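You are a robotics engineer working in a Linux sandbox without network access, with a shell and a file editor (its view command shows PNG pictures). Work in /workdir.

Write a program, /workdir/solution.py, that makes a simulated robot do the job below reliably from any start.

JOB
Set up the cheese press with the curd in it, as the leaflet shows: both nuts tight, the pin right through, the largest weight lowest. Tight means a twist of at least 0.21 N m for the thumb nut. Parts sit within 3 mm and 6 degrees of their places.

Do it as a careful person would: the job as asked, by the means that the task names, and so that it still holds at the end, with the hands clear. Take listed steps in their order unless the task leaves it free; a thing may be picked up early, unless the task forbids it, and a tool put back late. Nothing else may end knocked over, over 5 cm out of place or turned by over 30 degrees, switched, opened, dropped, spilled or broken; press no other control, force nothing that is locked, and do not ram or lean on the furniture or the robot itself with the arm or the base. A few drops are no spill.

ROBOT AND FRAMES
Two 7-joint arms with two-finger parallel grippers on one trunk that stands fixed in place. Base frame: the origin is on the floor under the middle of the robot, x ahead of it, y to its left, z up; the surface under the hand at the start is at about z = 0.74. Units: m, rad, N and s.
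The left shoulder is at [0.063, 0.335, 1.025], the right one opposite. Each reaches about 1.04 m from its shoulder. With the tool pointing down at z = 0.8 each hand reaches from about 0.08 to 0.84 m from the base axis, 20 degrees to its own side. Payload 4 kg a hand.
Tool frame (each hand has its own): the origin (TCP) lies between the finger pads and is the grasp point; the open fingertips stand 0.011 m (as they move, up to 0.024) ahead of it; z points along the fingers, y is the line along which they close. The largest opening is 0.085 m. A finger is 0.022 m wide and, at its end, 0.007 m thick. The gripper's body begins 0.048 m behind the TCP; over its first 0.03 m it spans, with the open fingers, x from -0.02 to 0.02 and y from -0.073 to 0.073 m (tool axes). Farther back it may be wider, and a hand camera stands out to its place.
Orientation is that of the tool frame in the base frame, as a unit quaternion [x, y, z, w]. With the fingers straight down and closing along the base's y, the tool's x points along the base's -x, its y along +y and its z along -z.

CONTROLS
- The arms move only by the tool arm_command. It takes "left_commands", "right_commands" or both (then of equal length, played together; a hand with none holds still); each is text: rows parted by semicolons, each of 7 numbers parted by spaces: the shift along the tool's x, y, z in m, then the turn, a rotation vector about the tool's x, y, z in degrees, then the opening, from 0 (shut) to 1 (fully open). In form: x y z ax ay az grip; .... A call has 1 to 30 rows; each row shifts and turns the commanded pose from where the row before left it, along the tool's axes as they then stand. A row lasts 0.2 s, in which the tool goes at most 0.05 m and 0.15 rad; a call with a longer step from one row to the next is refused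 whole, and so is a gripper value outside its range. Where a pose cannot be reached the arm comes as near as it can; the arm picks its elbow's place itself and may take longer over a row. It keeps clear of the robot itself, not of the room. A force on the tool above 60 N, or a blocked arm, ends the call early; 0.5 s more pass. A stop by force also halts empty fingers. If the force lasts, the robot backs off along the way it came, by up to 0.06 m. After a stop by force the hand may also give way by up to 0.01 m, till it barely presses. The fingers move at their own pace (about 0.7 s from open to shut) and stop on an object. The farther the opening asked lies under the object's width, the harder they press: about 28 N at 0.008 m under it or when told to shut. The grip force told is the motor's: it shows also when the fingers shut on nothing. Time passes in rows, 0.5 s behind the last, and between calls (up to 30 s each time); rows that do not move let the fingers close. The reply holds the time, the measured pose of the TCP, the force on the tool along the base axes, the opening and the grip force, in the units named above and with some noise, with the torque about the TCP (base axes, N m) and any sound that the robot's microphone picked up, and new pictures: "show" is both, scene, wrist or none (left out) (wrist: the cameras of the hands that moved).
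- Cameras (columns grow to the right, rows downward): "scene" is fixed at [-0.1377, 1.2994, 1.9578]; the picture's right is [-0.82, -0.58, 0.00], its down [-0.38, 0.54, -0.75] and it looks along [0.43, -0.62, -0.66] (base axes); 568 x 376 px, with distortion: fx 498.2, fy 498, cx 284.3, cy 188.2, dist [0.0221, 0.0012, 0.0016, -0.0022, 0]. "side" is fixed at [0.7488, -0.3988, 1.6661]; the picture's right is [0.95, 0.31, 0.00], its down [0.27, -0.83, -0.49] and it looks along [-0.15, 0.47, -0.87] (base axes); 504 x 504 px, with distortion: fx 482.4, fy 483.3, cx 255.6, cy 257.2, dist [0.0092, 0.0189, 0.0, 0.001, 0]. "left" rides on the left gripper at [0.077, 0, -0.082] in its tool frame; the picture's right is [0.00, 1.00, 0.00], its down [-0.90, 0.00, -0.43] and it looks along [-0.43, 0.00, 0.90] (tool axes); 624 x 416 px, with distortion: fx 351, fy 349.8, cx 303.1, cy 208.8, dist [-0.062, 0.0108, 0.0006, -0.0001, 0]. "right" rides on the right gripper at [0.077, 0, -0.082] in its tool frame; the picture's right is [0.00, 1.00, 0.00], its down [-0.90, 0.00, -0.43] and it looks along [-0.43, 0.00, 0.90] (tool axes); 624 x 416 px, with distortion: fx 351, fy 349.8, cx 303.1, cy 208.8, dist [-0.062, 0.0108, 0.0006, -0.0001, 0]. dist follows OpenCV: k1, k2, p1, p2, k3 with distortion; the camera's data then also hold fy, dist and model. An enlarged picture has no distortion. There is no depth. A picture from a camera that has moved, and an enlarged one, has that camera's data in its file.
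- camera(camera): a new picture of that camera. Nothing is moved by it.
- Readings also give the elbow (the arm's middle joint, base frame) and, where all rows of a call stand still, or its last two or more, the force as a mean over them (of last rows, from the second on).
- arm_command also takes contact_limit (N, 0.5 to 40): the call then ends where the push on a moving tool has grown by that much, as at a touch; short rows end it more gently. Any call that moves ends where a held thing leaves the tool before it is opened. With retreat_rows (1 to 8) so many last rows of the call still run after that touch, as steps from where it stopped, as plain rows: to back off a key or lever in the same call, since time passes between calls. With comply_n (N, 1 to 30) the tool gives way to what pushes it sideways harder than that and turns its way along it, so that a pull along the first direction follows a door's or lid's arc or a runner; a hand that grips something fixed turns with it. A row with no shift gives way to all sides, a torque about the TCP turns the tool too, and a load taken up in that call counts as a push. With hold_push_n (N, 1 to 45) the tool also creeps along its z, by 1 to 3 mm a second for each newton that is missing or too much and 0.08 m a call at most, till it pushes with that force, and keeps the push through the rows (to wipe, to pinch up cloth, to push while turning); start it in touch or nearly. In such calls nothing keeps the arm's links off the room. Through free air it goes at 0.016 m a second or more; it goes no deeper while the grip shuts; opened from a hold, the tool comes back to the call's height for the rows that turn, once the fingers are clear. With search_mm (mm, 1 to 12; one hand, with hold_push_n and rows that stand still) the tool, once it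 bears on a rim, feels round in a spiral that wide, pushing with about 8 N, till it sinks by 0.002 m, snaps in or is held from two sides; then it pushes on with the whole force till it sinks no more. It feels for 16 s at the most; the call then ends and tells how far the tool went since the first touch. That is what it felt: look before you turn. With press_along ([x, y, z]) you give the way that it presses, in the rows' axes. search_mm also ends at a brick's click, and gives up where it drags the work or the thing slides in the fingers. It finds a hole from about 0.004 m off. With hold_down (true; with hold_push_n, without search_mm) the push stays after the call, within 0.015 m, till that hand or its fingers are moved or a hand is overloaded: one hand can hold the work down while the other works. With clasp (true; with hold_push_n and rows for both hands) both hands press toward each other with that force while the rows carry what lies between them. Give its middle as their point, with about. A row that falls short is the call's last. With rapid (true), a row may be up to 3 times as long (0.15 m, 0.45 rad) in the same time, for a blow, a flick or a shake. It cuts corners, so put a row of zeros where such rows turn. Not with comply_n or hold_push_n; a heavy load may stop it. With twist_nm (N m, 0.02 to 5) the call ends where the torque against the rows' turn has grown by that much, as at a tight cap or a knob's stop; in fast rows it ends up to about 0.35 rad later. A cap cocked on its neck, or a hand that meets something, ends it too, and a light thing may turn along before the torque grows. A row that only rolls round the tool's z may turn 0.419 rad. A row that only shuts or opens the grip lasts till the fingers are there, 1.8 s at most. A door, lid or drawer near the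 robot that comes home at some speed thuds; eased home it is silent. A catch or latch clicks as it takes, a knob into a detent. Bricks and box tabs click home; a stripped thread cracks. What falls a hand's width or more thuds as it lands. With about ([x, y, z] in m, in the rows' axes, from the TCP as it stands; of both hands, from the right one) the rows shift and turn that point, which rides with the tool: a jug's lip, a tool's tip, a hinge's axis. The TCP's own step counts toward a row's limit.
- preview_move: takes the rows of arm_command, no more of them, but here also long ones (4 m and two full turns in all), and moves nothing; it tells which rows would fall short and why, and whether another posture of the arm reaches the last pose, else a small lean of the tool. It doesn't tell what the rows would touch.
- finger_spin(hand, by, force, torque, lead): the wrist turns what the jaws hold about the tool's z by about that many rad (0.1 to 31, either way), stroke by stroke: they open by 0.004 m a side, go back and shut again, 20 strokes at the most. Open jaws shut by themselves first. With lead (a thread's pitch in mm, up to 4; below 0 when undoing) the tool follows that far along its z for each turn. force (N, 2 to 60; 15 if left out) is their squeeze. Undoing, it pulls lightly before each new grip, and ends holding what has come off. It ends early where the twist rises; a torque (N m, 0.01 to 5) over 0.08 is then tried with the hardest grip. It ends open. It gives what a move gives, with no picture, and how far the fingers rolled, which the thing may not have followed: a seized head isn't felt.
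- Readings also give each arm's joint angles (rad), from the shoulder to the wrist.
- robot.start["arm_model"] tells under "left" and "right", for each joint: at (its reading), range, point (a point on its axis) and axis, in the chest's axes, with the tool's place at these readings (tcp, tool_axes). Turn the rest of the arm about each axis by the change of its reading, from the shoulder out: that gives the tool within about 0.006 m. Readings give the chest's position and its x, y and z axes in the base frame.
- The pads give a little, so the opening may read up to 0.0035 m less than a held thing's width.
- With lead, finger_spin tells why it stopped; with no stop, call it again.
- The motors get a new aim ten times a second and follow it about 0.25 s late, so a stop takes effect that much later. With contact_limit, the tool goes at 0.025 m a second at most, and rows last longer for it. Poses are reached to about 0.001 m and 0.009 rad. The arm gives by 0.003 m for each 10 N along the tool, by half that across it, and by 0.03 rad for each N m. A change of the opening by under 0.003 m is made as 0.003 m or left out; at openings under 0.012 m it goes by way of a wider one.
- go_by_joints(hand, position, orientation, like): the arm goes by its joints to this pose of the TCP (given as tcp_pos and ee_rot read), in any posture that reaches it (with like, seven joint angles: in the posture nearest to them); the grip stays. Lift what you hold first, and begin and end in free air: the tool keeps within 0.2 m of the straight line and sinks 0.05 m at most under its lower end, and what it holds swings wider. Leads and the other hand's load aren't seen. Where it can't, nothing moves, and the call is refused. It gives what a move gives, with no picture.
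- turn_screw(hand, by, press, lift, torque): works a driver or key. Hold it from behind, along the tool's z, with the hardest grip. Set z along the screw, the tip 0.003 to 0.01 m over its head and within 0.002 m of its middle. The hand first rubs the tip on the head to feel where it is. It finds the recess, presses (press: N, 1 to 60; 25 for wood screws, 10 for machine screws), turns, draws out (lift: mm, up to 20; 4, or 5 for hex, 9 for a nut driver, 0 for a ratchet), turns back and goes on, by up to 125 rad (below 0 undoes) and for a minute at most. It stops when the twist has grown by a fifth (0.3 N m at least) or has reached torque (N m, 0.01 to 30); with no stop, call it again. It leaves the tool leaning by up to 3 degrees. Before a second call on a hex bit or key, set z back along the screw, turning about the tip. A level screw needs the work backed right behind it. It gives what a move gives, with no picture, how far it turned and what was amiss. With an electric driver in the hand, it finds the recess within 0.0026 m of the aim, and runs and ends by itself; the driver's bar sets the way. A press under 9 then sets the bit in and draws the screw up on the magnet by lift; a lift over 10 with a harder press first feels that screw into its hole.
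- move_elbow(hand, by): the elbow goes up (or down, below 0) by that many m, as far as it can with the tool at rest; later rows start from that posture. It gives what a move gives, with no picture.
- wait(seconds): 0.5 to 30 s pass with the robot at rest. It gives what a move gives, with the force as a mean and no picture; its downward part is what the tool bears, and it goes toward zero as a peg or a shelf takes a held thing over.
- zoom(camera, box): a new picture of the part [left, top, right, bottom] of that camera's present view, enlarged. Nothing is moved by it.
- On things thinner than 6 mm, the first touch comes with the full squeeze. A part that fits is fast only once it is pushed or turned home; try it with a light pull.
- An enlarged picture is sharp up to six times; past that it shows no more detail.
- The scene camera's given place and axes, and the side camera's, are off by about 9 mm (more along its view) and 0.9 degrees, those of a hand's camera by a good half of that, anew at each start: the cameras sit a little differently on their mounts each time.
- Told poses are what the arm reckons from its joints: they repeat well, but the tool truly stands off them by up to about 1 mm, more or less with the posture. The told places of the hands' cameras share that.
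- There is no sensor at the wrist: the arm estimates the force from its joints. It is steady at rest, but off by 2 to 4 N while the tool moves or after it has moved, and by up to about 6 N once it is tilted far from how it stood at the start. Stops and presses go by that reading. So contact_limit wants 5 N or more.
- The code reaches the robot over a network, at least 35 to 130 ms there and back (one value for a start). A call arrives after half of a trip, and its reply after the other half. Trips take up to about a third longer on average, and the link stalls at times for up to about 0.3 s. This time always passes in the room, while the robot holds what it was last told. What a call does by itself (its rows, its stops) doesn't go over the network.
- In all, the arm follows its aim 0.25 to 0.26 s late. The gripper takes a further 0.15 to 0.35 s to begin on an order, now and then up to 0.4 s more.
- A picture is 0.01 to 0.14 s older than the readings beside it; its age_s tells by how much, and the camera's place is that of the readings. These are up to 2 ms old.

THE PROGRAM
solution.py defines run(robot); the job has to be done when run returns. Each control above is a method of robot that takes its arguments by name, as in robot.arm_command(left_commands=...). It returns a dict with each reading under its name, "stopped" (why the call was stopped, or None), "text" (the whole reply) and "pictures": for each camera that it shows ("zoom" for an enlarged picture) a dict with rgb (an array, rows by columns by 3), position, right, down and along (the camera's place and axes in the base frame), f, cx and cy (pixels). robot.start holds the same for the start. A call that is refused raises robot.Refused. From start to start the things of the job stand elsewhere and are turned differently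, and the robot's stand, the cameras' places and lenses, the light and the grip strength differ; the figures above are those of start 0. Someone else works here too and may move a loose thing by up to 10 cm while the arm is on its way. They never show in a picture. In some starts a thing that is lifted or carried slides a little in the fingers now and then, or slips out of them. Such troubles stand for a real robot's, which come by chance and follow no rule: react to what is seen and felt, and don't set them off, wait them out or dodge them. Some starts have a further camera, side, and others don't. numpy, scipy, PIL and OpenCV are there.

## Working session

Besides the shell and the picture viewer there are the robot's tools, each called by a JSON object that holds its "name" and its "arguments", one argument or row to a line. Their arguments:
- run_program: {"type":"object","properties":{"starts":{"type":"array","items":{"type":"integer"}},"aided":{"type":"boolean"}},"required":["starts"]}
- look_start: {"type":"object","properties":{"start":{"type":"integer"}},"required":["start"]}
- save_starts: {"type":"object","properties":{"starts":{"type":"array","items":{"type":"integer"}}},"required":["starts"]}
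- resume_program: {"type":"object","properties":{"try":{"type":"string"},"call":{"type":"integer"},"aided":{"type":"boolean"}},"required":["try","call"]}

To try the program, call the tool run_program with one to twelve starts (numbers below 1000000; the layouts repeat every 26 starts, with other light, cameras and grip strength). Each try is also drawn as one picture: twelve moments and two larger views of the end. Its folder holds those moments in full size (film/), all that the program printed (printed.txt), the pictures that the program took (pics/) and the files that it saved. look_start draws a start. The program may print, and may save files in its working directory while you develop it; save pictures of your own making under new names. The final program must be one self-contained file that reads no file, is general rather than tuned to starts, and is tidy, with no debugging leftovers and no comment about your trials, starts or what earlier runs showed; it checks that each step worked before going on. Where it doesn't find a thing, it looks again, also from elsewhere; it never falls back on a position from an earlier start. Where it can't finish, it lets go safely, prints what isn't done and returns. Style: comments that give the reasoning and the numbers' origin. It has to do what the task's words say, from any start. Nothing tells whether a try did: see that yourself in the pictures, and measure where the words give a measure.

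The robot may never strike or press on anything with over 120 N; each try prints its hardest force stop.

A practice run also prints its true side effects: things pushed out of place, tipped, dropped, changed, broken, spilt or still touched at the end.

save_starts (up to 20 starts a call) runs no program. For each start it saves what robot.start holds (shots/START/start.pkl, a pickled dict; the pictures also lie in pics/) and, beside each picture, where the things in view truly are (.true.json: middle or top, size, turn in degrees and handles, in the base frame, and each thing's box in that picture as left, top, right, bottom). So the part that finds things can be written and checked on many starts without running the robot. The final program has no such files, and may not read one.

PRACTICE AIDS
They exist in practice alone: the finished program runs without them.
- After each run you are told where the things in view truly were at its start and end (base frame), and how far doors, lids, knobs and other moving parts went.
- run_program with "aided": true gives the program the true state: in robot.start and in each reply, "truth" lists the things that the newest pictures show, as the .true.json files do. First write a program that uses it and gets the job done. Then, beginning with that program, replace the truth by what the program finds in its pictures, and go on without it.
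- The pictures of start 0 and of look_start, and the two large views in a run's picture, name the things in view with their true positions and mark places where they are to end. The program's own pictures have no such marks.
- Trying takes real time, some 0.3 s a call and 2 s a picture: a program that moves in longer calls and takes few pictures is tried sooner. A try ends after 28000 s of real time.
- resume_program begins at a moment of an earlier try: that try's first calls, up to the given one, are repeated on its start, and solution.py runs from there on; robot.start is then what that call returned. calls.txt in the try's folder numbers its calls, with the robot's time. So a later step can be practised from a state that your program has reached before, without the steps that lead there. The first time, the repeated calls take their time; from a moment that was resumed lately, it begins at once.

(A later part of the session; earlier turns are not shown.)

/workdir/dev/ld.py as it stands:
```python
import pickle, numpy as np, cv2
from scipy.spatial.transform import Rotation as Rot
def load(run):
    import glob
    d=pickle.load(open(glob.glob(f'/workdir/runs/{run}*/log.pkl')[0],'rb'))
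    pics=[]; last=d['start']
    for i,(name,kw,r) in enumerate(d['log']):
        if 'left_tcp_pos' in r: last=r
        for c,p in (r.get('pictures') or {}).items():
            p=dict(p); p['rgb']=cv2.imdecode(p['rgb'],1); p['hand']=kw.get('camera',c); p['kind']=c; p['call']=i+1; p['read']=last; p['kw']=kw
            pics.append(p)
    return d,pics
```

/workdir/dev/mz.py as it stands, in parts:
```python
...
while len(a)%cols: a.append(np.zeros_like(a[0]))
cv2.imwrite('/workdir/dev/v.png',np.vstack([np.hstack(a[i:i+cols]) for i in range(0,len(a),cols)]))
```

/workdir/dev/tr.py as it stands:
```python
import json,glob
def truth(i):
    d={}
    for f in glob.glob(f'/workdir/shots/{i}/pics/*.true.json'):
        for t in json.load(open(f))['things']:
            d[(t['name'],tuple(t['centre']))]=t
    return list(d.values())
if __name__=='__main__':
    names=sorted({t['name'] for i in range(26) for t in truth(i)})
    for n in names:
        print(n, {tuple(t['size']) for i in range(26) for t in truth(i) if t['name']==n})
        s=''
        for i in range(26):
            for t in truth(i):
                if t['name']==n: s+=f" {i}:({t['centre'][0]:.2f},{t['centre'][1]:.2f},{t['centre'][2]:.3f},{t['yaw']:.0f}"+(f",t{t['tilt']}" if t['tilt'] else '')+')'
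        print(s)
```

```bash
cd /workdir; cat > dev/t1.py <<'E'
import sys; sys.path.insert(0,'/workdir/dev')
from ld import *
np.set_printoptions(precision=2,suppress=True,linewidth=200)
d,pics=load('009')
N=Rot.from_euler('y',-25.535,degrees=True).as_matrix()@np.array([[0,-1,0],[1,0,0],[0,0,1.]])
last=None
for p in pics:
    h=p['hand']
    if p['read'] is last: continue
    last=p['read']
    R=Rot.from_quat(p['read'][h+'_ee_rot']).as_matrix()
    C=np.c_[p['right'],p['down'],p['along']]
    t=R.T@(p['position']-p['read'][h+'_tcp_pos'])
    print(h,t*1000,'world',R@(t-[0.077,0,-0.082])*1000,'rot',Rot.from_matrix(R.T@C@N.T).as_rotvec()*1000,np.array(p['read'][h+'_joint angles']))
import glob
for i in range(0,26,3):
    s=pickle.load(open(f'/workdir/shots/{i}/start.pkl','rb'))
    for h in ('left','right'):
        p=s['pictures'][h]; R=Rot.from_quat(s[h+'_ee_rot']).as_matrix();C=np.c_[p['right'],p['down'],p['along']]
        print(i,h,R.T@(p['position']-s[h+'_tcp_pos'])*1000,Rot.from_matrix(R.T@C@N.T).as_rotvec()*1000,(np.array(s['arm_model'][h]['tcp'])+s['chest position']-s[h+'_tcp_pos'])*1000)
E
python3 dev/t1.py
```

```text
left [ 76.4   0.7 -80.8] world [ 0.6  0.7 -1.2] rot [-0.18 -0.22 -1.51] [-0.21  0.73  0.65  1.48 -0.47  1.09 -2.19]
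left [ 76.4   0.8 -80.8] world [ 0.6  0.8 -1.2] rot [-0.09 -0.22 -1.44] [-0.21  0.73  0.65  1.48 -0.47  1.09 -2.19]
left [ 76.4   0.7 -80.8] world [ 0.6  0.7 -1.2] rot [-0.04 -0.27 -1.42] [-0.21  0.73  0.65  1.48 -0.47  1.09 -2.19]
right [ 76.96   0.55 -80.95] world [ 0.04  0.55 -1.05] rot [-0.5  -0.93 -1.32] [-1.06  1.16 -1.55  1.64  1.16  1.52  2.58]
right [ 76.96   0.55 -80.85] world [ 0.04  0.55 -1.15] rot [-0.48 -0.93 -1.21] [-1.06  1.16 -1.55  1.64  1.16  1.52  2.58]
right [ 76.96   0.65 -80.95] world [ 0.04  0.65 -1.05] rot [-0.5  -0.93 -1.32] [-1.06  1.16 -1.55  1.64  1.16  1.52  2.58]
left [ 76.54   1.01 -80.88] world [ 0.15  1.01 -1.2 ] rot [ 0.18 -0.05 -1.11] [ 0.48  0.83  0.94  1.17 -0.55  1.68 -2.77]
left [ 76.98   0.75 -80.77] world [ 0.43  0.76 -1.15] rot [-0.85 -0.48 -2.71] [ 1.31  0.27  1.45  2.27 -0.59  0.56 -2.59]
left [ 76.29  -0.34 -80.61] world [ 0.33  0.72 -1.39] rot [ 2.24  0.44 -1.78] [-0.15  0.51 -0.44  1.53  0.23  1.15  1.24]
left [ 77.53   0.51 -80.78] world [ 0.51  0.53 -1.22] rot [-0.65  2.23 -1.78] [ 0.51  0.54  0.8   1.58 -0.41  1.19 -1.2 ]
left [ 77.16  -0.75 -80.45] world [ 0.16  0.75 -1.55] rot [ 0.06  1.53 -1.5 ] [-0.06  0.54 -0.19  1.44  0.11  1.17 -0.15]
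left [ 76.48   0.18 -80.38] world [ 0.42  1.09 -1.25] rot [ 0.33 -0.74 -1.25] [ 0.24  0.51 -0.53  1.8   0.76  1.13  0.95]
left [ 76.79   0.86 -80.86] world [ 0.67  0.86 -0.94] rot [-1.37 -0.01 -2.49] [ 0.39  0.21 -0.57  1.89  0.6   0.89  1.86]
left [ 76.27   0.12 -80.57] world [ 0.22  0.95 -1.28] rot [ 1.17 -0.28 -1.86] [0.74 1.   0.16 0.24 0.03 1.97 1.28]
left [ 77.62   0.49 -81.  ] world [ 0.32  0.59 -1.09] rot [-1.57  1.2  -2.69] [ 0.59  0.5   0.66  1.28 -0.46  1.41 -1.85]
left [ 76.13   0.79 -80.91] world [ 0.45  0.8  -1.32] rot [ 1.    0.43 -0.49] [ 0.31  0.81 -0.44  0.87  0.1   1.8   2.48]
left [ 76.67   0.7  -80.7 ] world [ 0.85  0.7  -1.04] rot [-0.6   0.23 -1.81] [ 1.05  0.13 -0.14  2.1   0.59  0.83  1.56]
left [ 76.18  -0.05 -80.85] world [ 0.4   0.92 -0.99] rot [ 0.31 -0.64 -2.5 ] [ 0.87  0.58 -0.    1.22  0.15  1.44  1.02]
left [ 77.76   0.62 -80.68] world [ 0.41  0.71 -1.44] rot [-2.44 -0.24 -0.36] [ 1.    0.24  0.75  1.81 -0.35  1.07 -2.04]
right [ 76.75   0.58 -81.25] world [ 0.05  0.58 -0.79] rot [ 0.75 -1.93 -1.32] [-0.41  0.9  -1.17  1.4   0.64  1.56  2.38]
right [ 76.91   0.58 -81.27] world [ 0.33  0.58 -0.65] rot [-1.23  0.01 -1.47] [-0.4   0.11 -0.82  2.35  0.52  0.45  2.31]
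right [ 76.2   -0.28 -80.8 ] world [ 0.28  0.8  -1.2 ] rot [ 0.91  1.3  -3.27] [ 0.95  0.59  1.22  1.82 -0.6   1.17 -1.09]
right [ 77.5    0.15 -81.2 ] world [ 0.15  0.5  -0.8 ] rot [-2.66  1.59 -0.54] [ 0.12  0.39 -0.18  1.76  0.08  1.    1.24]
right [ 76.94  -0.64 -81.06] world [-0.06  0.64 -0.95] rot [-0.1   2.99 -1.89] [ 0.73  0.48  0.78  1.73 -0.38  1.08  0.18]
right [ 76.95  -0.19 -80.79] world [ 0.19  1.07 -0.56] rot [-0.28  0.01 -2.59] [-0.73  0.31 -0.47  1.52 -0.86  1.66 -1.25]
right [ 77.03  -0.09 -80.74] world [ 0.09  1.07 -0.66] rot [-0.17  0.11 -2.7 ] [-0.73  0.31 -0.47  1.52 -0.86  1.66 -1.25]
right [ 77.03  -0.09 -80.74] world [ 0.09  1.07 -0.66] rot [-0.19  0.11 -2.66] [-0.73  0.31 -0.47  1.52 -0.86  1.66 -1.25]
right [ 76.98  -0.19 -80.65] world [ 0.19  1.17 -0.66] rot [-0.19  0.11 -2.66] [-0.73  0.31 -0.47  1.52 -0.86  1.66 -1.25]
right [ 77.03  -0.09 -80.74] world [ 0.09  1.07 -0.66] rot [-0.19  0.11 -2.66] [-0.73  0.31 -0.47  1.52 -0.86  1.66 -1.25]
right [ 76.98  -0.09 -80.65] world [ 0.09  1.17 -0.66] rot [-0.19  0.11 -2.66] [-0.73  0.31 -0.47  1.52 -0.86  1.66 -1.25]
0 left [ 77.84   0.   -80.76] [1.78 0.75 0.45] [-0.2  0.1  0.1]
0 right [ 77.7  -0.3 -81.2] [1.63 0.4  0.01] [-0.1  0.   0.1]
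3 left [ 76.14   0.09 -80.75] [-1.1   0.43 -0.11] [-0.1  0.   0.1]
3 right [ 76.34   0.56 -80.95] [ 0.32  1.06 -0.22] [ 0.2  0.  -0. ]
6 left [ 76.    -0.61 -80.6 ] [0.68 1.61 1.78] [ 0.   0.1 -0.4]
6 right [ 76.3   -0.04 -81.4 ] [0.67 1.43 1.01] [0.1 0.3 0. ]
9 left [ 77.9  -0.1 -80.7] [ 0.21  1.75 -0.48] [ 0.   0.  -0.1]
9 right [ 77.5  -0.2 -81.1] [ 0.19  0.81 -0.38] [0.2 0.  0.1]
12 left [ 75.94   0.6  -80.65] [-0.08  0.97 -0.33] [ 0.1 -0.1  0.2]
12 right [ 76.3   0.5 -80.9] [-1.01 -0.36  0.03] [0.2 0.  0.1]
15 left [ 76.6   0.7 -80.7] [-0.11 -0.27 -1.39] [ 0.   0.2 -0. ]
15 right [ 76.46   0.68 -80.95] [ 0.46 -1.37 -2.74] [ 0.2  0.4 -0.2]
18 left [ 78.   -0.3 -80.5] [ 0.51 -0.04 -0.67] [-0.2  0.1  0.1]
18 right [ 77.6  -0.4 -80.8] [-0.5   0.05 -0.8 ] [-0.1  0.3  0. ]
21 left [ 77.9  -0.8 -80.8] [ 1.32  1.16 -0.77] [0.  0.1 0.3]
21 right [ 77.44  -0.7  -80.86] [ 0.23  1.73 -0.52] [0.  0.  0.1]
24 left [ 75.7   -0.15 -80.5 ] [-1.29  1.07  0.76] [0.  0.  0.1]
24 right [ 76.3   -0.05 -81.1 ] [-1.38 -0.18 -0.1 ] [-0.1  0.   0.2]
```

```bash
cd /workdir; python3 - <<'E'
import sys; sys.path.insert(0,'dev')
from ld import *
d,pics=load('009')
print(' '.join(f"{i}:{p['kind'][0]}" for i,p in enumerate(pics)))
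def mont(idx,cols,sc=1,rot=True):
    a=[]
    for i in idx:
        im=cv2.resize(pics[i]['rgb'][:,:,::-1],(int(624*sc),int(414*sc)),interpolation=cv2.INTER_AREA)
        im=im[::-1,::-1].copy() if rot else im.copy()
        cv2.putText(im,str(i),(3,15),0,0.5,(0,255,255),1); a.append(im)
    cv2.imwrite('dev/v.png',np.vstack([np.hstack(a[i:i+cols]) for i in range(0,len(a),cols)]))
mont([9,10,11,12,39,40,41,42,43,45,46,48],4,0.75)
E
```

```text
0:z 1:z 2:z 3:z 4:z 5:z 6:z 7:z 8:l 9:z 10:z 11:z 12:z 13:z 14:l 15:z 16:z 17:z 18:z 19:z 20:l 21:z 22:z 23:z 24:z 25:z 26:l 27:z 28:z 29:z 30:z 31:l 32:z 33:z 34:z 35:z 36:l 37:z 38:z 39:z 40:z 41:z 42:l 43:z 44:z 45:z 46:z 47:z 48:l 49:z 50:z 51:z 52:z 53:z 54:l 55:z 56:z 57:z 58:z 59:z 60:l 61:z 62:z 63:z 64:z 65:z 66:l 67:z 68:z 69:z 70:z 71:z 72:l 73:z 74:z 75:z 76:z 77:z 78:l 79:z 80:z 81:z 82:z 83:z 84:r 85:z 86:z 87:z 88:z 89:z 90:z 91:r 92:z 93:z 94:z 95:z 96:z 97:z 98:r 99:z 100:z 101:z 102:z 103:z 104:z 105:r 106:z 107:z 108:z 109:z 110:z 111:z 112:r 113:z 114:z 115:z 116:z 117:z 118:r 119:r 120:r 121:r 122:r 123:r
```

View /workdir/dev/v.png

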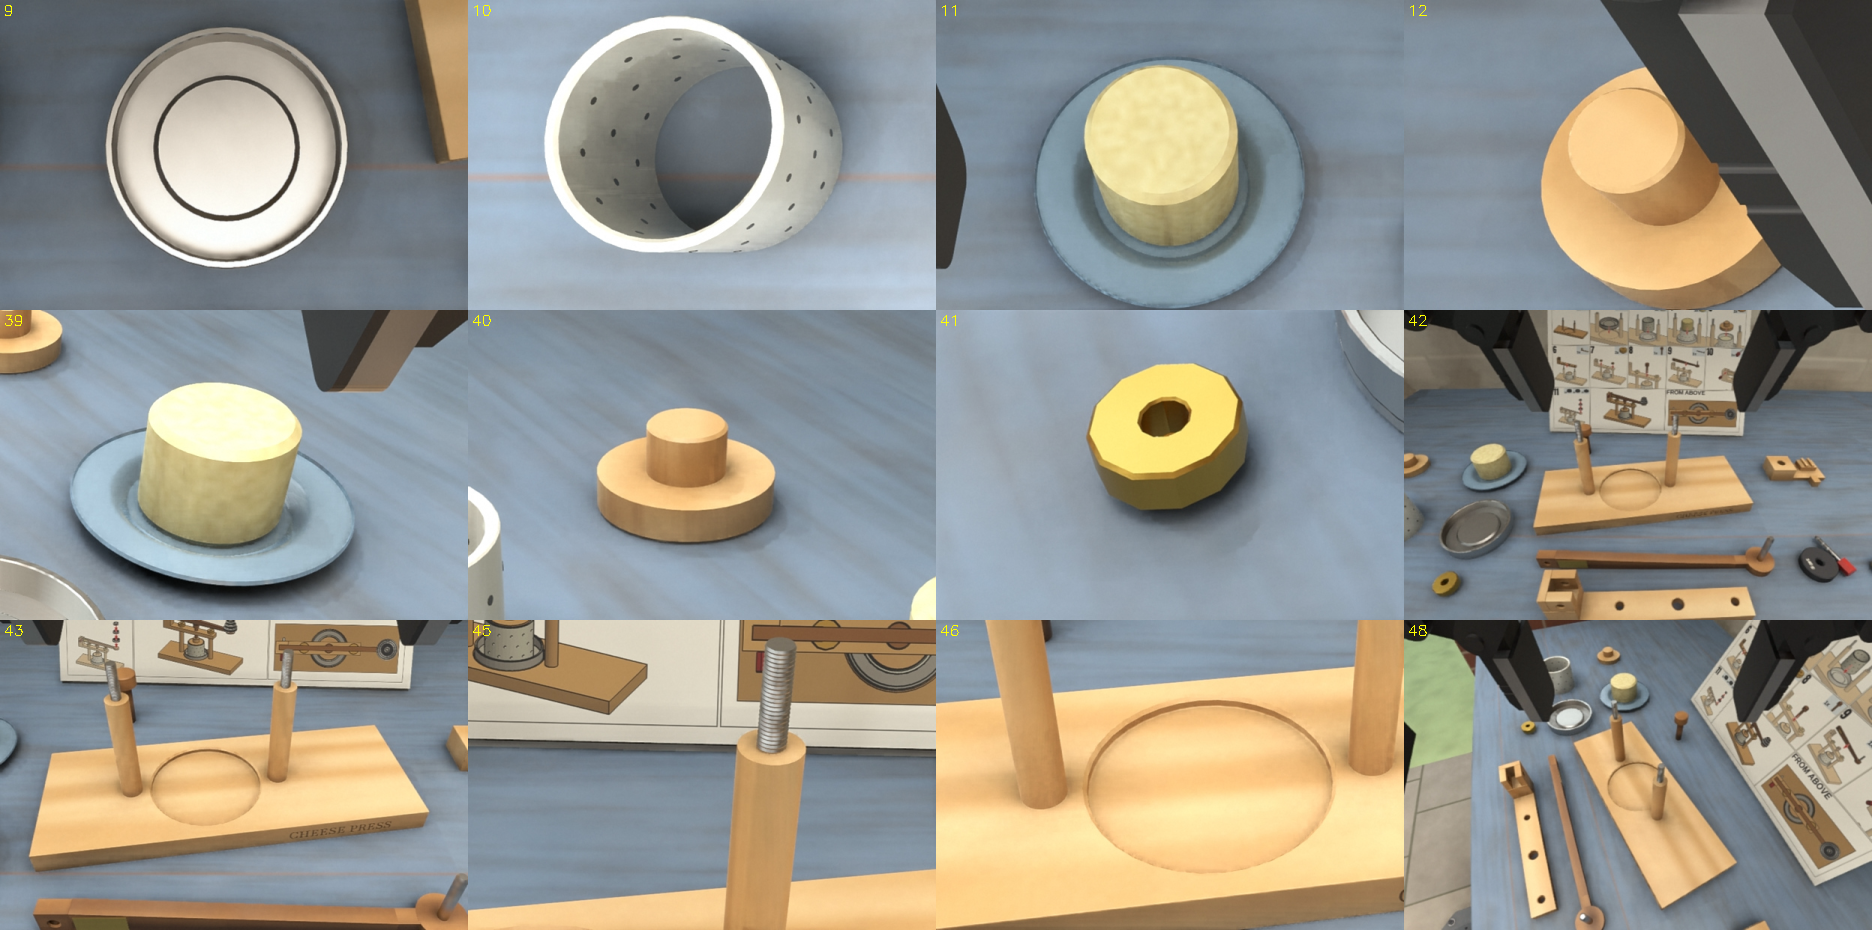

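```bash
cd /workdir; mkdir -p src; cat > src/10_geometry.py <<'E'
# ---------------------------------------------------------------- frames

MM = 0.001
DEG = math.pi / 180
X, Y, Z = np.eye(3)


def unit(v):
    v = np.asarray(v, float)
    return v / np.linalg.norm(v, axis=-1, keepdims=True)


def frame(origin=(0, 0, 0), turn=None):
    """4 x 4 pose from an origin and a rotation matrix."""
    pose = np.eye(4)
    pose[:3, 3] = origin
    if turn is not None:
        pose[:3, :3] = turn
    return pose


def spin(vector):
    """Rotation matrix of a rotation vector."""
    return cv2.Rodrigues(np.asarray(vector, float))[0]


def turn_of(matrix):
    """Rotation vector of a rotation matrix."""
    return Rotation.from_matrix(matrix[:3, :3]).as_rotvec()


def level(origin, yaw=0.0):
    """Pose of an upright thing."""
    return frame(origin, spin(Z * yaw))


def yaw_of(pose):
    return math.atan2(pose[1, 0], pose[0, 0])


def tilt_of(pose):
    return math.acos(min(1.0, max(-1.0, pose[2, 2])))


def wrap(angle, period=2 * math.pi):
    return (angle + period / 2) % period - period / 2


def inverse(pose):
    return frame(-pose[:3, :3].T @ pose[:3, 3], pose[:3, :3].T)


def apply(pose, points):
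    return np.asarray(points) @ pose[:3, :3].T + pose[:3, 3]


def shifted(pose, by):
    return frame(pose[:3, 3] + by, pose[:3, :3])


def turned(pose, vector, pivot):
    turn = spin(vector)
    return frame(pivot + turn @ (pose[:3, 3] - pivot), turn @ pose[:3, :3])


def gap(a, b):
    """Distance between the origins of two poses."""
    return float(np.linalg.norm(a[:3, 3] - b[:3, 3]))


# ---------------------------------------------------------------- shapes

class Shape:
    """A part as boxes and rods, for hiding and clearance, and as the edges that show in a picture.

    It is built in millimetres and answers in metres.
    """

    def __init__(self, step=1.5):
        self.step = step
        self.boxes, self.rods, self.sides = [], [], []
        self.points, self.tangents = np.zeros((0, 3)), np.zeros((0, 3))

    def _add(self, points, tangents):
        self.points = np.vstack([self.points, points * MM])
        self.tangents = np.vstack([self.tangents, np.broadcast_to(tangents, points.shape)])
        return self

    def _shares(self, length, least):
        count = max(least, round(length / self.step + 0.013))
        return (np.arange(count)[:, None] + 0.5) / count

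    def line(self, *corners):
        corners = np.array(corners, float)
        for a, b in zip(corners, corners[1:]):
            self._add(a + self._shares(np.linalg.norm(b - a), 2) * (b - a), unit(b - a))
        return self

    def ring(self, centre, radius, axis=2):
        u, v = np.eye(3)[(axis + 1) % 3], np.eye(3)[(axis + 2) % 3]
        angle = 2 * math.pi * self._shares(2 * math.pi * radius, 24)
        cos, sin = np.cos(angle), np.sin(angle)
        return self._add(np.array(centre, float) + radius * (cos * u + sin * v), cos * v - sin * u)

    def box(self, xs, ys, zs, edges=True):
        spans = np.sort(np.array([xs, ys, zs], float))
        self.boxes.append((spans.mean(1) * MM, np.diff(spans)[:, 0] / 2 * MM))
        if edges:
            for axis in range(3):
                for u, v in itertools.product(spans[(axis + 1) % 3], spans[(axis + 2) % 3]):
                    self.line(*(np.roll([end, u, v], axis) for end in spans[axis]))
        return self

    def rod(self, span, radius, at=(0, 0), axis=2, bore=0.0, bevel=(0, 0), edges=True):
        """A cylinder or tube along an axis. A bevel of None leaves that end's rim out of the edges."""
        def on_axis(along):
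            return np.roll([along, at[0], at[1]], axis).astype(float)

        self.rods.append((on_axis(np.mean(span)) * MM, axis, (span[1] - span[0]) / 2 * MM, radius * MM, bore * MM))
        if edges:
            low, high = span[0] + (bevel[0] or 0), span[1] - (bevel[1] or 0)
            for end, shoulder, cut in zip(span, (low, high), bevel):
                if cut is not None:
                    self.ring(on_axis(shoulder), radius, axis)
                if cut:
                    self.ring(on_axis(end), radius - cut, axis)
            spine = on_axis(low) + self._shares(high - low, 2) * (on_axis(high) - on_axis(low))
            self.sides.append((spine * MM, np.eye(3)[axis], radius * MM))
        return self

    def edges(self, eye):
        """Points and tangents of all edges, with the rods' outlines as seen from eye (own frame)."""
        points, tangents = [self.points], [self.tangents]
        for spine, axis, radius in self.sides:
            out = eye - spine[0]
            out -= axis * (out @ axis)
            far = max(np.linalg.norm(out), radius * 1.001)
            cos = radius / far
            for sign in (-1, 1):
                offset = radius * (cos * out + sign * math.sqrt(1 - cos * cos) * np.cross(axis, out)) / far
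                points.append(spine + offset)
                tangents.append(np.broadcast_to(axis, spine.shape))
        return np.vstack(points), np.vstack(tangents)

    def hides(self, eye, points, shrink):
        """Which of the points lie behind the solids, shrunk so that their own surface stays visible."""
        rays = points - eye
        rays = np.where(np.abs(rays) < 1e-9, 1e-9, rays)
        hidden = np.zeros(len(points), bool)
        for centre, half in self.boxes:
            half = np.maximum(half - shrink, 1e-5)
            a, b = (centre - half - eye) / rays, (centre + half - eye) / rays
            hidden |= np.maximum(np.minimum(a, b).max(1), 0) < np.minimum(np.maximum(a, b).min(1), 1)
        for centre, axis, half, radius, bore in self.rods:
            start, across = eye - centre, [k for k in range(3) if k != axis]
            half = max(half - shrink, 1e-5)
            a, b = (-half - start[axis]) / rays[:, axis], (half - start[axis]) / rays[:, axis]
            speed = (rays[:, across] ** 2).sum(1)
            middle = -(rays[:, across] @ start[across]) / speed
            miss = start[across] @ start[across] - middle ** 2 * speed
            chord = np.sqrt(np.maximum((radius - shrink) ** 2 - miss, 0) / speed)
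            enter = np.maximum(np.maximum(np.minimum(a, b), middle - chord), 0)
            leave = np.minimum(np.minimum(np.maximum(a, b), middle + chord), 1)
            hit = enter < leave
            if bore:
                chord = np.sqrt(np.maximum((bore + shrink) ** 2 - miss, 0) / speed)
                hit &= (enter < middle - chord) | (leave > middle + chord)
            hidden |= hit
        return hidden

    def distance(self, points):
        """Signed distance of points (own frame) from the solids."""
        def outside(excess):
            return np.linalg.norm(np.maximum(excess, 0), axis=1) + np.minimum(excess.max(1), 0)

        best = np.full(len(points), np.inf)
        for centre, half in self.boxes:
            best = np.minimum(best, outside(np.abs(points - centre) - half))
        for centre, axis, half, radius, bore in self.rods:
            local = points - centre
            out = np.linalg.norm(np.delete(local, axis, 1), axis=1)
            radial = np.maximum(out - radius, bore - out) if bore else out - radius
            best = np.minimum(best, outside(np.c_[radial, np.abs(local[:, axis]) - half]))
        return best
E
cat > src/30_vision.py <<'E'
# ---------------------------------------------------------------- pictures

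class View:
    """One picture, freed of distortion, with the pose of its camera and the edges found in it."""

    BINS = 8  # directions into which edges are sorted for a search

    def __init__(self, picture, pose):
        self.pose, self.back, self.eye = pose, inverse(pose), pose[:3, 3]
        self.f = float(picture["f"])
        self.centre = np.array([picture["cx"], picture["cy"]], float) - PIXEL_CENTRE
        rgb = np.ascontiguousarray(picture["rgb"])
        if picture.get("dist") is not None:
            def matrix(fy):
                return np.array([[self.f, 0, self.centre[0]], [0, fy, self.centre[1]], [0, 0, 1]])

            rgb = cv2.undistort(rgb, matrix(picture.get("fy", self.f)), np.array(picture["dist"], float),
                                None, matrix(self.f))
        self.rgb = rgb
        self.size = np.array(rgb.shape[1::-1])
        self.screens = []  # (shape, pose) of things that hide a part of the picture

    def project(self, points):
        local = apply(self.back, points)
        return self.centre + self.f * local[..., :2] / np.maximum(local[..., 2:], 1e-3)

    def inside(self, pixels, border=3):
        return ((pixels >= border) & (pixels <= self.size - 1 - border)).all(-1)

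    def shows(self, points, others=()):
        """Which points are in the picture and not behind the hand or one of the other things."""
        seen = self.inside(self.project(points))
        for shape, pose in [*self.screens, *others]:
            back = inverse(pose)
            seen &= ~shape.hides(apply(back, self.eye), apply(back, points), -0.3 * MM)
        return seen

    @functools.cached_property
    def edgels(self):
        """Places (to a fraction of a pixel) and normal angles of the colour edges."""
        smooth = cv2.GaussianBlur(self.rgb.astype(np.float32), (0, 0), 0.9)
        gx, gy = (cv2.Scharr(smooth, -1, *order, scale=1 / 32) for order in ((1, 0), (0, 1)))
        xx, yy, xy = (gx * gx).sum(2), (gy * gy).sum(2), (gx * gy).sum(2)
        strength = np.sqrt((xx + yy + np.hypot(xx - yy, 2 * xy)) / 2)
        angle = np.arctan2(2 * xy, xx - yy) / 2
        nx, ny = np.cos(angle), np.sin(angle)
        u, v = np.meshgrid(*(np.arange(n, dtype=np.float32) for n in self.size))
        ahead, behind = (cv2.remap(strength, u + k * nx, v + k * ny, cv2.INTER_LINEAR) for k in (1, -1))
        # The median strength is that of grain and noise; a real edge stands well above it.
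        ridge = (strength > max(2.5, 3.5 * np.median(strength))) & (strength >= ahead) & (strength > behind)
        a, b, s = ahead[ridge], behind[ridge], strength[ridge]
        offset = (a - b) / (2 * (2 * s - a - b))
        return np.c_[u[ridge] + offset * nx[ridge], v[ridge] + offset * ny[ridge]], angle[ridge]

    @staticmethod
    def key(pixels, angles):
        """Search key in which 10 degrees between two edges count like 1.4 pixels."""
        return np.c_[pixels, 4 * np.cos(2 * angles), 4 * np.sin(2 * angles)]

    @functools.cached_property
    def tree(self):
        return cKDTree(self.key(*self.edgels))

    @functools.cached_property
    def distances(self):
        """For each direction, every pixel's distance from the nearest edge that runs that way."""
        places, angles = self.edgels
        cells = np.clip(np.rint(places).astype(int), 0, self.size - 1)
        maps = []
        for k in range(self.BINS):
            empty = np.ones(self.rgb.shape[:2], np.uint8)
            chosen = cells[np.abs(wrap(angles - k * math.pi / self.BINS, math.pi)) < math.pi / self.BINS]
            empty[chosen[:, 1], chosen[:, 0]] = 0
            maps.append(np.pad(cv2.distanceTransform(empty, cv2.DIST_L2, 5)[1:-1, 1:-1], 1, constant_values=99))
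        return np.array(maps)


def outline(view, shape, pose, others=()):
    """The shape's visible edge points, their pixels and the angles of their normals in the picture."""
    eye = apply(inverse(pose), view.eye)
    points, tangents = shape.edges(eye)
    keep = ~shape.hides(eye, points, 0.35 * MM)
    points, tangents = apply(pose, points[keep]), tangents[keep] @ pose[:3, :3].T
    keep = view.shows(points, others)
    points, tangents = points[keep], tangents[keep]
    pixels = view.project(points)
    along = view.project(points + 1e-4 * tangents) - pixels
    return points, pixels, np.arctan2(along[:, 0], -along[:, 1])


class Freedom:
    """The ways in which a pose may differ from a guess: shifts along and turns about given axes."""

    def __init__(self, shifts, turns=(), pivot=(0, 0, 0)):
        """shifts and turns are vectors as long as the largest difference expected; pivot is in the part."""
        self.shifts = np.array([*shifts, *(0 * X for _ in turns)], float)
        self.turns = np.array([*(0 * X for _ in shifts), *turns], float)
        self.pivot = np.array(pivot, float)

    def moved(self, pose, amounts):
        return shifted(turned(pose, amounts @ self.turns, apply(pose, self.pivot)), amounts @ self.shifts)

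    def flow(self, view, pose, points):
        """How each point's pixel moves with each freedom: points x 2 x freedoms."""
        arms = points - apply(pose, self.pivot)
        steps = self.shifts + np.cross(self.turns, arms[:, None])
        return (view.project(points[:, None] + 1e-3 * steps) - view.project(points)[:, None]).transpose(0, 2, 1) * 1e3


def search(sights, pose, freedom, others=(), keep=3):
    """Try a grid over the whole freedom and return the few poses that lie best on the pictures' edges."""
    data = []
    for view, shape in sights:
        points, pixels, angles = outline(view, shape, pose, others)
        pick = np.unique(np.linspace(0, len(points) - 1, min(len(points), 260 // len(sights))).astype(int))
        if len(pick):
            bins = np.rint(angles[pick] * View.BINS / math.pi).astype(int) % View.BINS
            data.append((view, pixels[pick], bins, freedom.flow(view, pose, points[pick])))
    if not data:
        return []
    reach = np.sqrt(np.mean(np.concatenate([(flow ** 2).sum(1) for *_, flow in data]), 0))

    def scores(amounts, tolerance):
        total = np.zeros(len(amounts))
        for view, pixels, bins, flow in data:
            u, v = (np.clip(np.rint(pixels[:, k] + amounts @ flow[:, k].T), 0, view.size[k] - 1).astype(np.int32)
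                    for k in (0, 1))
            total += np.maximum(1 - view.distances[bins, v, u] / tolerance, 0).sum(1)
        return total

    def grid(axes):
        return np.stack(np.meshgrid(*axes, indexing="ij"), -1).reshape(-1, len(axes))

    step = 1.5
    while np.prod(2 * np.ceil(reach / step) + 1) > 12000:
        step *= 1.15
    amounts = grid([np.linspace(-1, 1, 2 * int(math.ceil(r / step)) + 1) for r in reach])
    score = scores(amounts, 1.5 + step)
    found = []
    for _ in range(4 * keep):
        best, size = amounts[np.argmax(score)], step
        score[(np.abs((amounts - best) * reach) < 1.6 * step).all(1)] = -1
        while size > 0.8:
            size /= 1.6
            near = best + grid([[0, -1, 1]] * len(reach)) * size / np.maximum(reach, size)
            best = near[np.argmax(scores(near, 1.5 + size))]
        found.append(best)
    found = np.array(found)
    return [freedom.moved(pose, best) for best in found[np.argsort(-scores(found, 2.0))[:keep]]]


def matches(view, pixels, angles):
    """Offsets along the normals to the nearest edges that run the same way, and the distances to them."""
    far, index = view.tree.query(view.key(pixels, angles))
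    normals = np.c_[np.cos(angles), np.sin(angles)]
    return ((view.edgels[0][index] - pixels) * normals).sum(1), far, normals


Fit = collections.namedtuple("Fit", "pose support seen")


def refine(sights, pose, freedom, others=(), tolerances=(4, 3, 2, 1.5, 1.2, 1.2)):
    """Pull the outline onto the nearest edges. The support is the share of it that then lies on one."""
    total = np.zeros(len(freedom.shifts))
    support, seen = 0.0, 0
    for tolerance in tolerances:
        # A weak pull toward the guess keeps in place what the pictures leave open.
        normal, right = np.eye(len(total)) * 0.5, -0.5 * total
        support, seen = 0.0, 0
        for view, shape in sights:
            points, pixels, angles = outline(view, shape, pose, others)
            if not len(points) or not len(view.edgels[0]):
                continue
            offsets, far, normals = matches(view, pixels, angles)
            near = far < tolerance + 2
            weights = near / (1 + (2 * offsets / tolerance) ** 2) ** 2
            slopes = np.einsum("nk,nkf->nf", normals, freedom.flow(view, pose, points))
            normal += slopes.T @ (slopes * weights[:, None])
            right += slopes.T @ (offsets * weights)
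            slack = max(1.0, 0.25 * MM * view.f / np.linalg.norm(points[0] - view.eye))
            support += np.sum((far < slack + 2) * np.clip(1.5 - np.abs(offsets) / slack, 0, 1))
            seen += len(points)
        amounts = np.linalg.solve(normal, right)
        total += amounts
        pose = freedom.moved(pose, amounts)
    return Fit(pose, support / max(seen, 1), seen)


def locate(sights, pose, freedom, others=(), keep=3):
    """The pose within the freedom that the pictures support best; sights are pairs of view and shape."""
    fits = [refine(sights, start, freedom, others) for start in search(sights, pose, freedom, others, keep)]
    return max(fits, key=lambda fit: fit.support * math.sqrt(fit.seen), default=Fit(pose, 0.0, 0))
E
cat > src/00_head.py <<'E'
"""Set up the cheese press as its leaflet shows."""

import collections
import functools
import itertools
import math

import cv2
import numpy as np
from scipy.spatial import cKDTree
from scipy.spatial.transform import Rotation

PIXEL_CENTRE = 0.5

E
cat > dev/src.py <<'E'
import glob
for _f in sorted(glob.glob('/workdir/src/*.py')):
    exec(compile(open(_f).read(), _f, 'exec'))
E
python3 - <<'E'
import sys; sys.path.insert(0,'/workdir/dev')
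from ld import *
d,pics=load('009')
# pixel convention: compare zoom with the plain picture at the same pose
for off in (0,0.5):
  for i,j in ((8,9),(8,10),(8,11),(84,86),(84,87),(84,90)):
    a,b=pics[i],pics[j]
    u,v=np.meshgrid(np.arange(624.),np.arange(414.))
    n=np.stack([(u+off-b['cx'])/b['f'],(v+off-b['cy'])/b['f'],np.ones_like(u)],-1).reshape(-1,3)
    K=np.array([[a['f'],0,a['cx']-off],[0,a['fy'],a['cy']-off],[0,0,1]])
    m=cv2.projectPoints(n,np.zeros(3),np.zeros(3),K,a['dist'])[0].reshape(414,624,2).astype(np.float32)
    A=cv2.remap(a['rgb'],m[...,0],m[...,1],cv2.INTER_CUBIC).astype(np.float32).mean(2)
    B=cv2.GaussianBlur(b['rgb'].astype(np.float32).mean(2),(0,0),b['f']/351*0.7)
    cc,W=cv2.findTransformECC(A,B,np.eye(2,3,dtype=np.float32),cv2.MOTION_TRANSLATION)
    print(off,i,j,round(b['f']/351,2),round(cc,3),W[:,2].round(2))
E
```

```text
0 8 9 2.98 0.983 [0.89 1.28]
0 8 10 3.56 0.971 [0.64 0.8 ]
0 8 11 3.12 0.99 [0.6  1.09]
0 84 86 5.02 0.984 [1.76 2.02]
0 84 87 5.81 0.976 [2.19 2.26]
0 84 90 4.08 0.661 [0.97 2.3 ]
0.5 8 9 2.98 0.983 [-0.11  0.3 ]
0.5 8 10 3.56 0.966 [-0.72 -0.52]
0.5 8 11 3.12 0.987 [-0.47 -0.01]
0.5 84 86 5.02 0.982 [-0.28  0.02]
0.5 84 87 5.81 0.974 [-0.31 -0.19]
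0.5 84 90 4.08 0.66 [-0.63  0.64]
```

```bash
cd /workdir; cat > dev/geo.py <<'E'
import sys; sys.path.insert(0,'/workdir/dev')
from ld import *
exec(open('/workdir/dev/src.py').read())
from tr import truth
np.set_printoptions(precision=2,suppress=True,linewidth=200)
NOM=frame([0.0768,0,-0.0809],spin(-25.535*DEG*Y)@np.array([[0,-1,0],[1,0,0],[0,0,1.]]))
def told(p):
    R=np.c_[p['right'],p['down'],p['along']]; u,_,vt=np.linalg.svd(R); R=u@vt@NOM[:3,:3].T
    return frame(p['read'][p['hand']+'_tcp_pos'],R)
def mount(q): return NOM@frame(np.array(q[:3])*MM,spin(np.array(q[3:])*DEG))
def mkview(p,q):
    if 'view' not in p: p['view']=View(p,np.eye(4)); p['tool']=told(p)
    v=p['view']; v.pose=p['tool']@mount(q); v.back=inverse(v.pose); v.eye=v.pose[:3,3]
    return v
def draw(v,items,sc=1):
    im=cv2.resize(v.rgb[:,:,::-1],None,fx=sc,fy=sc,interpolation=cv2.INTER_CUBIC)
    for sh,pose,*o in items:
        _,px,an=outline(v,sh,pose,*o)
        if not len(px): continue
        off,far,_=matches(v,px,an)
        for (x,y),f,o in zip(px,far,off):
            cv2.circle(im,(int(((x+.5)*sc-.5)*16),int(((y+.5)*sc-.5)*16)),14,(0,255,0) if f<3 and abs(o)<1 else (255,0,255),-1,cv2.LINE_AA,4)
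    return im
def grid(ims,cols,name='/workdir/dev/v.png',sc=1):
    H,W=int(ims[0].shape[0]*sc),int(ims[0].shape[1]*sc)
    a=[cv2.resize(i,(W,H),interpolation=cv2.INTER_AREA) for i in ims]
    while len(a)%cols: a.append(np.zeros_like(a[0]))
    cv2.imwrite(name,np.vstack([np.hstack(a[i:i+cols]) for i in range(0,len(a),cols)]))
def triang(vs,pxs):
    A=np.zeros((3,3));b=np.zeros(3)
    for v,px in zip(vs,pxs):
        d=unit(v.pose[:3,:3]@np.r_[(px-v.centre)/v.f,1]); M=np.eye(3)-np.outer(d,d); A+=M;b+=M@v.eye
    return np.linalg.solve(A,b)
def onplane(v,px,o,n):
    d=v.pose[:3,:3]@np.r_[(np.array(px)-v.centre)/v.f,1]; return v.eye+d*((o-v.eye)@n)/(d@n)
E
cat > dev/ba.py <<'E'
exec(open('/workdir/dev/geo.py').read())
from scipy.optimize import least_squares
d,pics=load('009')
T={}
for t in truth(15): T.setdefault(t['name'],[]).append(t)
S={'whey dish':Shape(1).rod((0,18),47,bore=45,bevel=(None,0)).ring((0,0,18),45),
 'cheese mould':Shape(1).rod((0,58),33.5,bore=30.5).ring((0,0,58),30.5),
 'round of curd':Shape(1).rod((5,47),28,bevel=(None,2)),
 'wooden follower':Shape(1).rod((0,12),29).rod((12,28),12,bevel=(0,1)),
 'large iron weight':Shape(1).rod((0,12),26,bevel=(1,1)),'middle iron weight':Shape(1).rod((0,12),22,bevel=(1,1)),'small iron weight':Shape(1).rod((0,12),18,bevel=(1,1))}
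H={'whey dish':18,'cheese mould':58,'round of curd':47,'wooden follower':12}
sets={'left':{n:[k+i for k in (9,15,21,27,32,37)] for i,n in enumerate(list(S)[:4])},
      'right':{n:[k+i for k in (86,93,100,107,114)] for i,n in enumerate(list(S)[4:])}}
out={}
for h in sets:
  q=np.zeros(6)
  for it in range(3):
    obs=[]
    for k,(n,idx) in enumerate(sets[h].items()):
        c=np.array(T[n][0]['centre']); c[2]=0.74
        for i in idx:
            v=mkview(pics[i],q)
            if not v.inside(v.project(c),60): continue
            a=unit(c-v.eye)
            f=locate([(v,S[n])],level(c),Freedom([X*.012,Y*.012,Z*(.008 if it==0 else .003)]))
            P=apply(f.pose,[0,0,H.get(n,12)*MM])
            if it==2: print(n,i,round(f.support,2),(f.pose[:3,3]-c)*1000)
            if f.support>0.3: obs.append((k,i,v.project(P),c+[0,0,H.get(n,12)*MM]))
    def res(x):
        r=[]
        for k,i,px,c in obs:
            v=mkview(pics[i],x[:6]); P=c+x[6+3*k:9+3*k]*MM
            r+=list((v.project(P)-px)/v.f*np.linalg.norm(P-v.eye)*1000)
        return np.r_[r,x[:3]/50,x[3:6]/5,x[6:]/100]
    s=least_squares(res,np.r_[q,np.zeros(3*len(sets[h]))],loss='soft_l1',f_scale=0.3); q=s.x[:6]
    print(h,q,s.x[6:],np.std(s.fun[:2*len(obs)]))
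  out[h]=q
pickle.dump(out,open('/workdir/dev/ba009.pkl','wb'))
E
time python3 dev/ba.py
```

```text
left [ 0.62 -1.98  0.54  0.03 -0.43  0.09] [ 0.22  0.15 -0.39 -0.07 -1.77 -1.32 -2.14 -0.5  -1.8  -2.69 -3.3  -0.15] 0.1435621578676252
left [-0.15 -5.83 46.78  0.02 -0.31 -0.04] [  0.42   0.12  -2.54  -0.5  -20.52  -8.78 -21.8   -5.19  -7.16 -23.89 -32.64  -0.84] 0.6335603475343959
whey dish 9 0.14 [-8.56 -6.4  -3.68]
whey dish 15 0.21 [ 5.29  6.84 -2.06]
whey dish 21 0.18 [-5.91 -4.78 -3.06]
whey dish 27 0.15 [-8.33 -0.48 -2.93]
whey dish 32 0.21 [-3.83 -7.03 -3.25]
whey dish 37 0.23 [-6.33  0.76 -4.88]
cheese mould 10 0.32 [4.94 0.23 5.29]
cheese mould 16 0.16 [  3.92 -12.71  -3.73]
cheese mould 22 0.16 [  4.08 -12.79  -3.39]
cheese mould 33 0.17 [ -1.   -12.75  -4.07]
cheese mould 38 0.17 [ 8.1  -8.33 -6.42]
round of curd 11 0.11 [-12.83  -6.97  -5.07]
round of curd 17 0.12 [-13.1   -8.25  -2.16]
round of curd 23 0.11 [-13.39  -0.95  -3.03]
round of curd 29 0.11 [-12.9   -6.29  -1.37]
round of curd 39 0.11 [-4.97  6.57 -3.76]
wooden follower 12 0.05 [ -1.97 -12.24  -3.39]
wooden follower 18 0.09 [-14.93  -7.04   0.85]
wooden follower 24 0.14 [  2.34 -12.66  -3.03]
wooden follower 40 0.15 [-7.47 -6.4  -1.47]
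left [-4.27 -2.07  2.51  0.09 -0.24 -0.06] [-0.    0.    0.    6.37 19.62 12.15  0.    0.    0.    0.    0.    0.  ] 0.0003478604150544692
right [ 6.2  -4.94  0.79 -0.05 -0.13 -0.17] [-0.72  3.13 -0.04 -1.07 -2.35  0.02  2.59  2.25 -0.13] 0.11608827783502781
right [ 6.2  -4.99  0.77 -0.05 -0.12 -0.16] [-0.72  3.13 -0.06 -1.06 -2.34  0.01  2.58  2.25 -0.13] 0.11551105109104616
large iron weight 86 0.94 [-0.75  3.24  0.49]
large iron weight 93 0.8 [-1.17  3.56  0.52]
large iron weight 100 0.91 [-0.8   2.89  0.69]
large iron weight 107 0.91 [-0.95  3.51  0.32]
large iron weight 114 0.95 [-0.59  3.27  0.3 ]
middle iron weight 87 0.94 [-0.57 -1.78 -2.25]
middle iron weight 94 0.77 [ 0.58 -1.59 -1.67]
middle iron weight 101 0.86 [-1.01 -1.22 -1.68]
middle iron weight 108 0.89 [-1.22 -2.48 -2.56]
middle iron weight 115 0.9 [-1.89 -1.6  -2.31]
small iron weight 88 0.86 [ 2.09  1.26 -5.13]
small iron weight 95 0.86 [ 5.1   1.47 -4.24]
small iron weight 102 0.89 [ 1.51  3.09 -4.78]
small iron weight 109 0.87 [ 1.11 -0.49 -4.99]
small iron weight 116 0.87 [-0.56  1.44 -5.12]
right [ 6.2  -5.08  0.77 -0.07 -0.13 -0.14] [-0.75  3.13 -0.09 -1.03 -2.35  0.02  2.56  2.28 -0.14] 0.11762133846826273
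real	0m13.437s
user	0m23.150s
sys	0m0.715s
```

```bash
cd /workdir; cat > dev/models0.py <<'E'
def m_dish(p): return Shape(1).rod((0,p['h']),p['R'],bore=p['r'],bevel=(0,0)).ring((0,0,p['h']),p['r']).rod((p['fl'],p['bh']),p['br'],bevel=(0,p['bb'])).rod((0,p['fl']),p['r'],edges=False)
def m_mould(p): return Shape(1).rod((0,p['h']),p['R'],bore=p['r']).ring((0,0,p['h']),p['r']).ring((0,0,0),p['r'])
def m_curd(p): return Shape(1).rod((5,p['h']),p['R'],bevel=(None,p['b']))
def m_foll(p): return Shape(1).rod((0,p['d']),p['R'],bevel=(None,0)).rod((p['d'],p['h']),p['r'],bevel=(0,p['b']))
def m_weight(p): return Shape(1).rod((0,p['h']),p['R'],bore=p['r'],bevel=(p['b'],p['b'])).ring((0,0,p['h']),p['r']+p['c']).ring((0,0,p['h']-p['c']),p['r'])
def m_plunger(p): return Shape(1).rod((0,p['s']),p['r'],bevel=(None,None)).rod((p['s'],p['h']),p['R'],bevel=(0,p['b']))
def m_base(p):
    s=Shape(2).box((p['x0'],p['x1']),(-p['w'],p['w']),(0,p['h'])).ring((0,0,p['h']),p['R'])
    for k in (-1,1):
        s.rod((p['h'],p['ph']),p['pr'],at=(k*p['px'],0)).rod((p['ph'],p['sh']),p['sr'],at=(k*p['px'],0),bevel=(None,p['sb']))
    return s
def m_rail(p):
    x0,x1,xf,xb,w,h,H,sl,fl=[p[k] for k in 'x0 x1 xf xb w h H sl fl'.split()]
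    s=Shape(1.5).box((x0,x1),(-w,w),(0,h),edges=False).box((x0,xf),(-w,w),(0,fl),edges=False).box((x0,xb),(-w,w),(0,H),edges=False)
    for k in (-1,1):
        y=k*w; i=k*sl
        s.box((x0,xf),(i,y),(0,H),edges=False)
        s.line((x0,y,0),(x1,y,0),(x1,y,h),(xf,y,h),(xf,y,H),(x0,y,H),(x0,y,0))
        s.line((xf,y,H),(xf,i,H),(xb,i,H),(xb,0,H)).line((xf,i,H),(xf,i,fl),(xf,0,fl))
        s.ring((k*p['px'],0,h),p['hr']).ring((p['ex'],y,p['ez']),p['er'],1)
    for x,z in ((x0,0),(x0,H),(x1,0),(x1,h),(xf,h)): s.line((x,-w,z),(x,w,z))
    return s.ring((0,0,h),p['cr'])
def m_arm(p):
    x0,x1,x2,L,w,h,d,R=[p[k] for k in 'x0 x1 x2 L w h d R'.split()]
    s=Shape(1.5).box((x0,x1),(-w,w),(0,h),edges=False)
    for a in range(6): s.box((x1,x1+(x2-x1)*(a+.5)/6),(-w,w),(0,h+(d-h)*(a+.5)/6),edges=False)
    s.box((x1,L),(-w,w),(0,d),edges=False)
    for y in (-w,w):
        s.line((L-R+1,y,0),(x0,y,0),(x0,y,h),(x1,y,h),(x2,y,d),(L-R+1,y,d)).ring((0,y,p['ez']),p['er'],1)
    for z in (0,h): s.line((x0,-w,z),(x0,w,z))
    return s.rod((0,d),R,at=(L,0)).rod((d,p['ph']),p['pr'],at=(L,0),bevel=(None,p['pb']))
def m_pin(p):
    s=Shape(0.8).rod((0,p['L']-3),p['r'],axis=1,at=(p['z'],0),bevel=(None,None))
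    R=p['R']/math.cos(math.pi/8); c=[(R*math.cos(a),R*math.sin(a)) for a in (np.arange(9)+.5)*math.pi/4]
    s.rod((-p['hl'],0),p['R'],axis=1,at=(p['z'],0),edges=False)
    for y in (-p['hl'],0): s.line(*[(a,y,p['z']+b) for a,b in c])
    for a,b in c[:8]: s.line((a,-p['hl'],p['z']+b),(a,0,p['z']+b))
    return s.ring((0,p['L'],p['z']),p['tr'],1).line((p['r'],p['L']-p['tl'],p['z']),(p['tr'],p['L'],p['z'])).line((-p['r'],p['L']-p['tl'],p['z']),(-p['tr'],p['L'],p['z']))
def m_nut(p):
    s=Shape(0.8).rod((p['z0'],p['h']),p['R']*0.98,bore=p['r'],edges=False)
    def poly(R,z): s.line(*[(R*math.cos(a),R*math.sin(a),z) for a in np.arange(13)*math.pi/6])
    poly(p['R'],p['z0']); poly(p['R'],p['h']-p['b']); poly(p['R']-p['b'],p['h']); poly(p['r'],p['h']-p['c']); poly(p['r']+p['c'],p['h'])
    return s
P0={'dish':(m_dish,dict(h=18,R=47,r=45,fl=2,bh=6,br=29,bb=1.5)),'mould':(m_mould,dict(h=58,R=33.5,r=30.5)),'curd':(m_curd,dict(h=47,R=28,b=2)),
'foll':(m_foll,dict(d=11,R=29,h=28,r=12,b=1)),
'w0':(m_weight,dict(h=12,R=25.7,r=4.5,b=1,c=1.5)),'w1':(m_weight,dict(h=12,R=21.5,r=4.5,b=1,c=1.5)),'w2':(m_weight,dict(h=12,R=17.5,r=4.5,b=1,c=1.5)),
'plunger':(m_plunger,dict(s=48,r=6,h=62,R=12,b=1)),
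'base':(m_base,dict(x0=-130,x1=190,w=60,h=20,R=48.5,ph=115,pr=9,px=65,sh=145,sr=4,sb=0.5)),
'rail':(m_rail,dict(x0=-137,x1=82,xf=-107,xb=-129,w=16,h=12,H=65,sl=7,fl=40,px=65,hr=5.5,cr=7.5,ex=-118,ez=54,er=4.5)),
'arm':(m_arm,dict(x0=-10,x1=11,x2=240,L=269,w=6,h=21,d=12,R=18,ez=10.5,er=4.5,ph=58,pr=4,pb=1.5)),
'pin':(m_pin,dict(L=42,r=3,z=7.5,R=7.5,hl=18,tr=1.5,tl=4)),
'nut':(m_nut,dict(z0=3,h=14,R=14,r=4.3,b=0.7,c=0.6))}
E
cat > dev/t2.py <<'E'
exec(open('/workdir/dev/geo.py').read()); exec(open('/workdir/dev/models0.py').read())
d,pics=load('009')
q=[0.62,-1.98,0.54,0.03,-0.43,0.09]
def ortho(v,pose,o,ax,ay,nx,ny,k=5):
    u,w=np.meshgrid(np.arange(nx*k)/k,np.arange(ny*k)/k)
    P=apply(pose,(np.array(o)+u[...,None]*np.array(ax)+w[...,None]*np.array(ay))*MM)
    m=v.project(P).astype(np.float32); im=cv2.remap(v.rgb[:,:,::-1],m[...,0],m[...,1],cv2.INTER_CUBIC)
    o1=np.dot(o,ax)
    for i in range(0,nx,10):
        cv2.line(im,(i*k,0),(i*k,10),(0,255,255),1); cv2.putText(im,str(int(o1+i)),(i*k+1,22),0,0.35,(0,255,255),1)
    for i in range(0,ny,10):
        cv2.line(im,(0,i*k),(10,i*k),(0,255,255),1); cv2.putText(im,str(int(abs(np.dot(o,ay)+i))),(12,i*k+4),0,0.35,(0,255,255),1)
    return im
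R=level([0.424,0.054,0.74],-88*DEG);A=level([0.48,0.047,0.74],-90*DEG);B=level([0.606,0.065,0.74],-82*DEG)
ims=[ortho(mkview(pics[61],q),R,(-170,30,12),X,-Y,340,60),ortho(mkview(pics[67],q),R,(-170,-16,70),X,-Z,340,75),
ortho(mkview(pics[67],q),A,(-170,-6,40),X,-Z,340,50),ortho(mkview(pics[61],q),A,(-170,30,12),X,-Y,340,60),ortho(mkview(pics[43],q),B,(-170,0,150),X,-Z,340,150)]
cv2.imwrite('dev/v.png',np.vstack(ims))
E
python3 dev/t2.py
```

```text
(no output)
```

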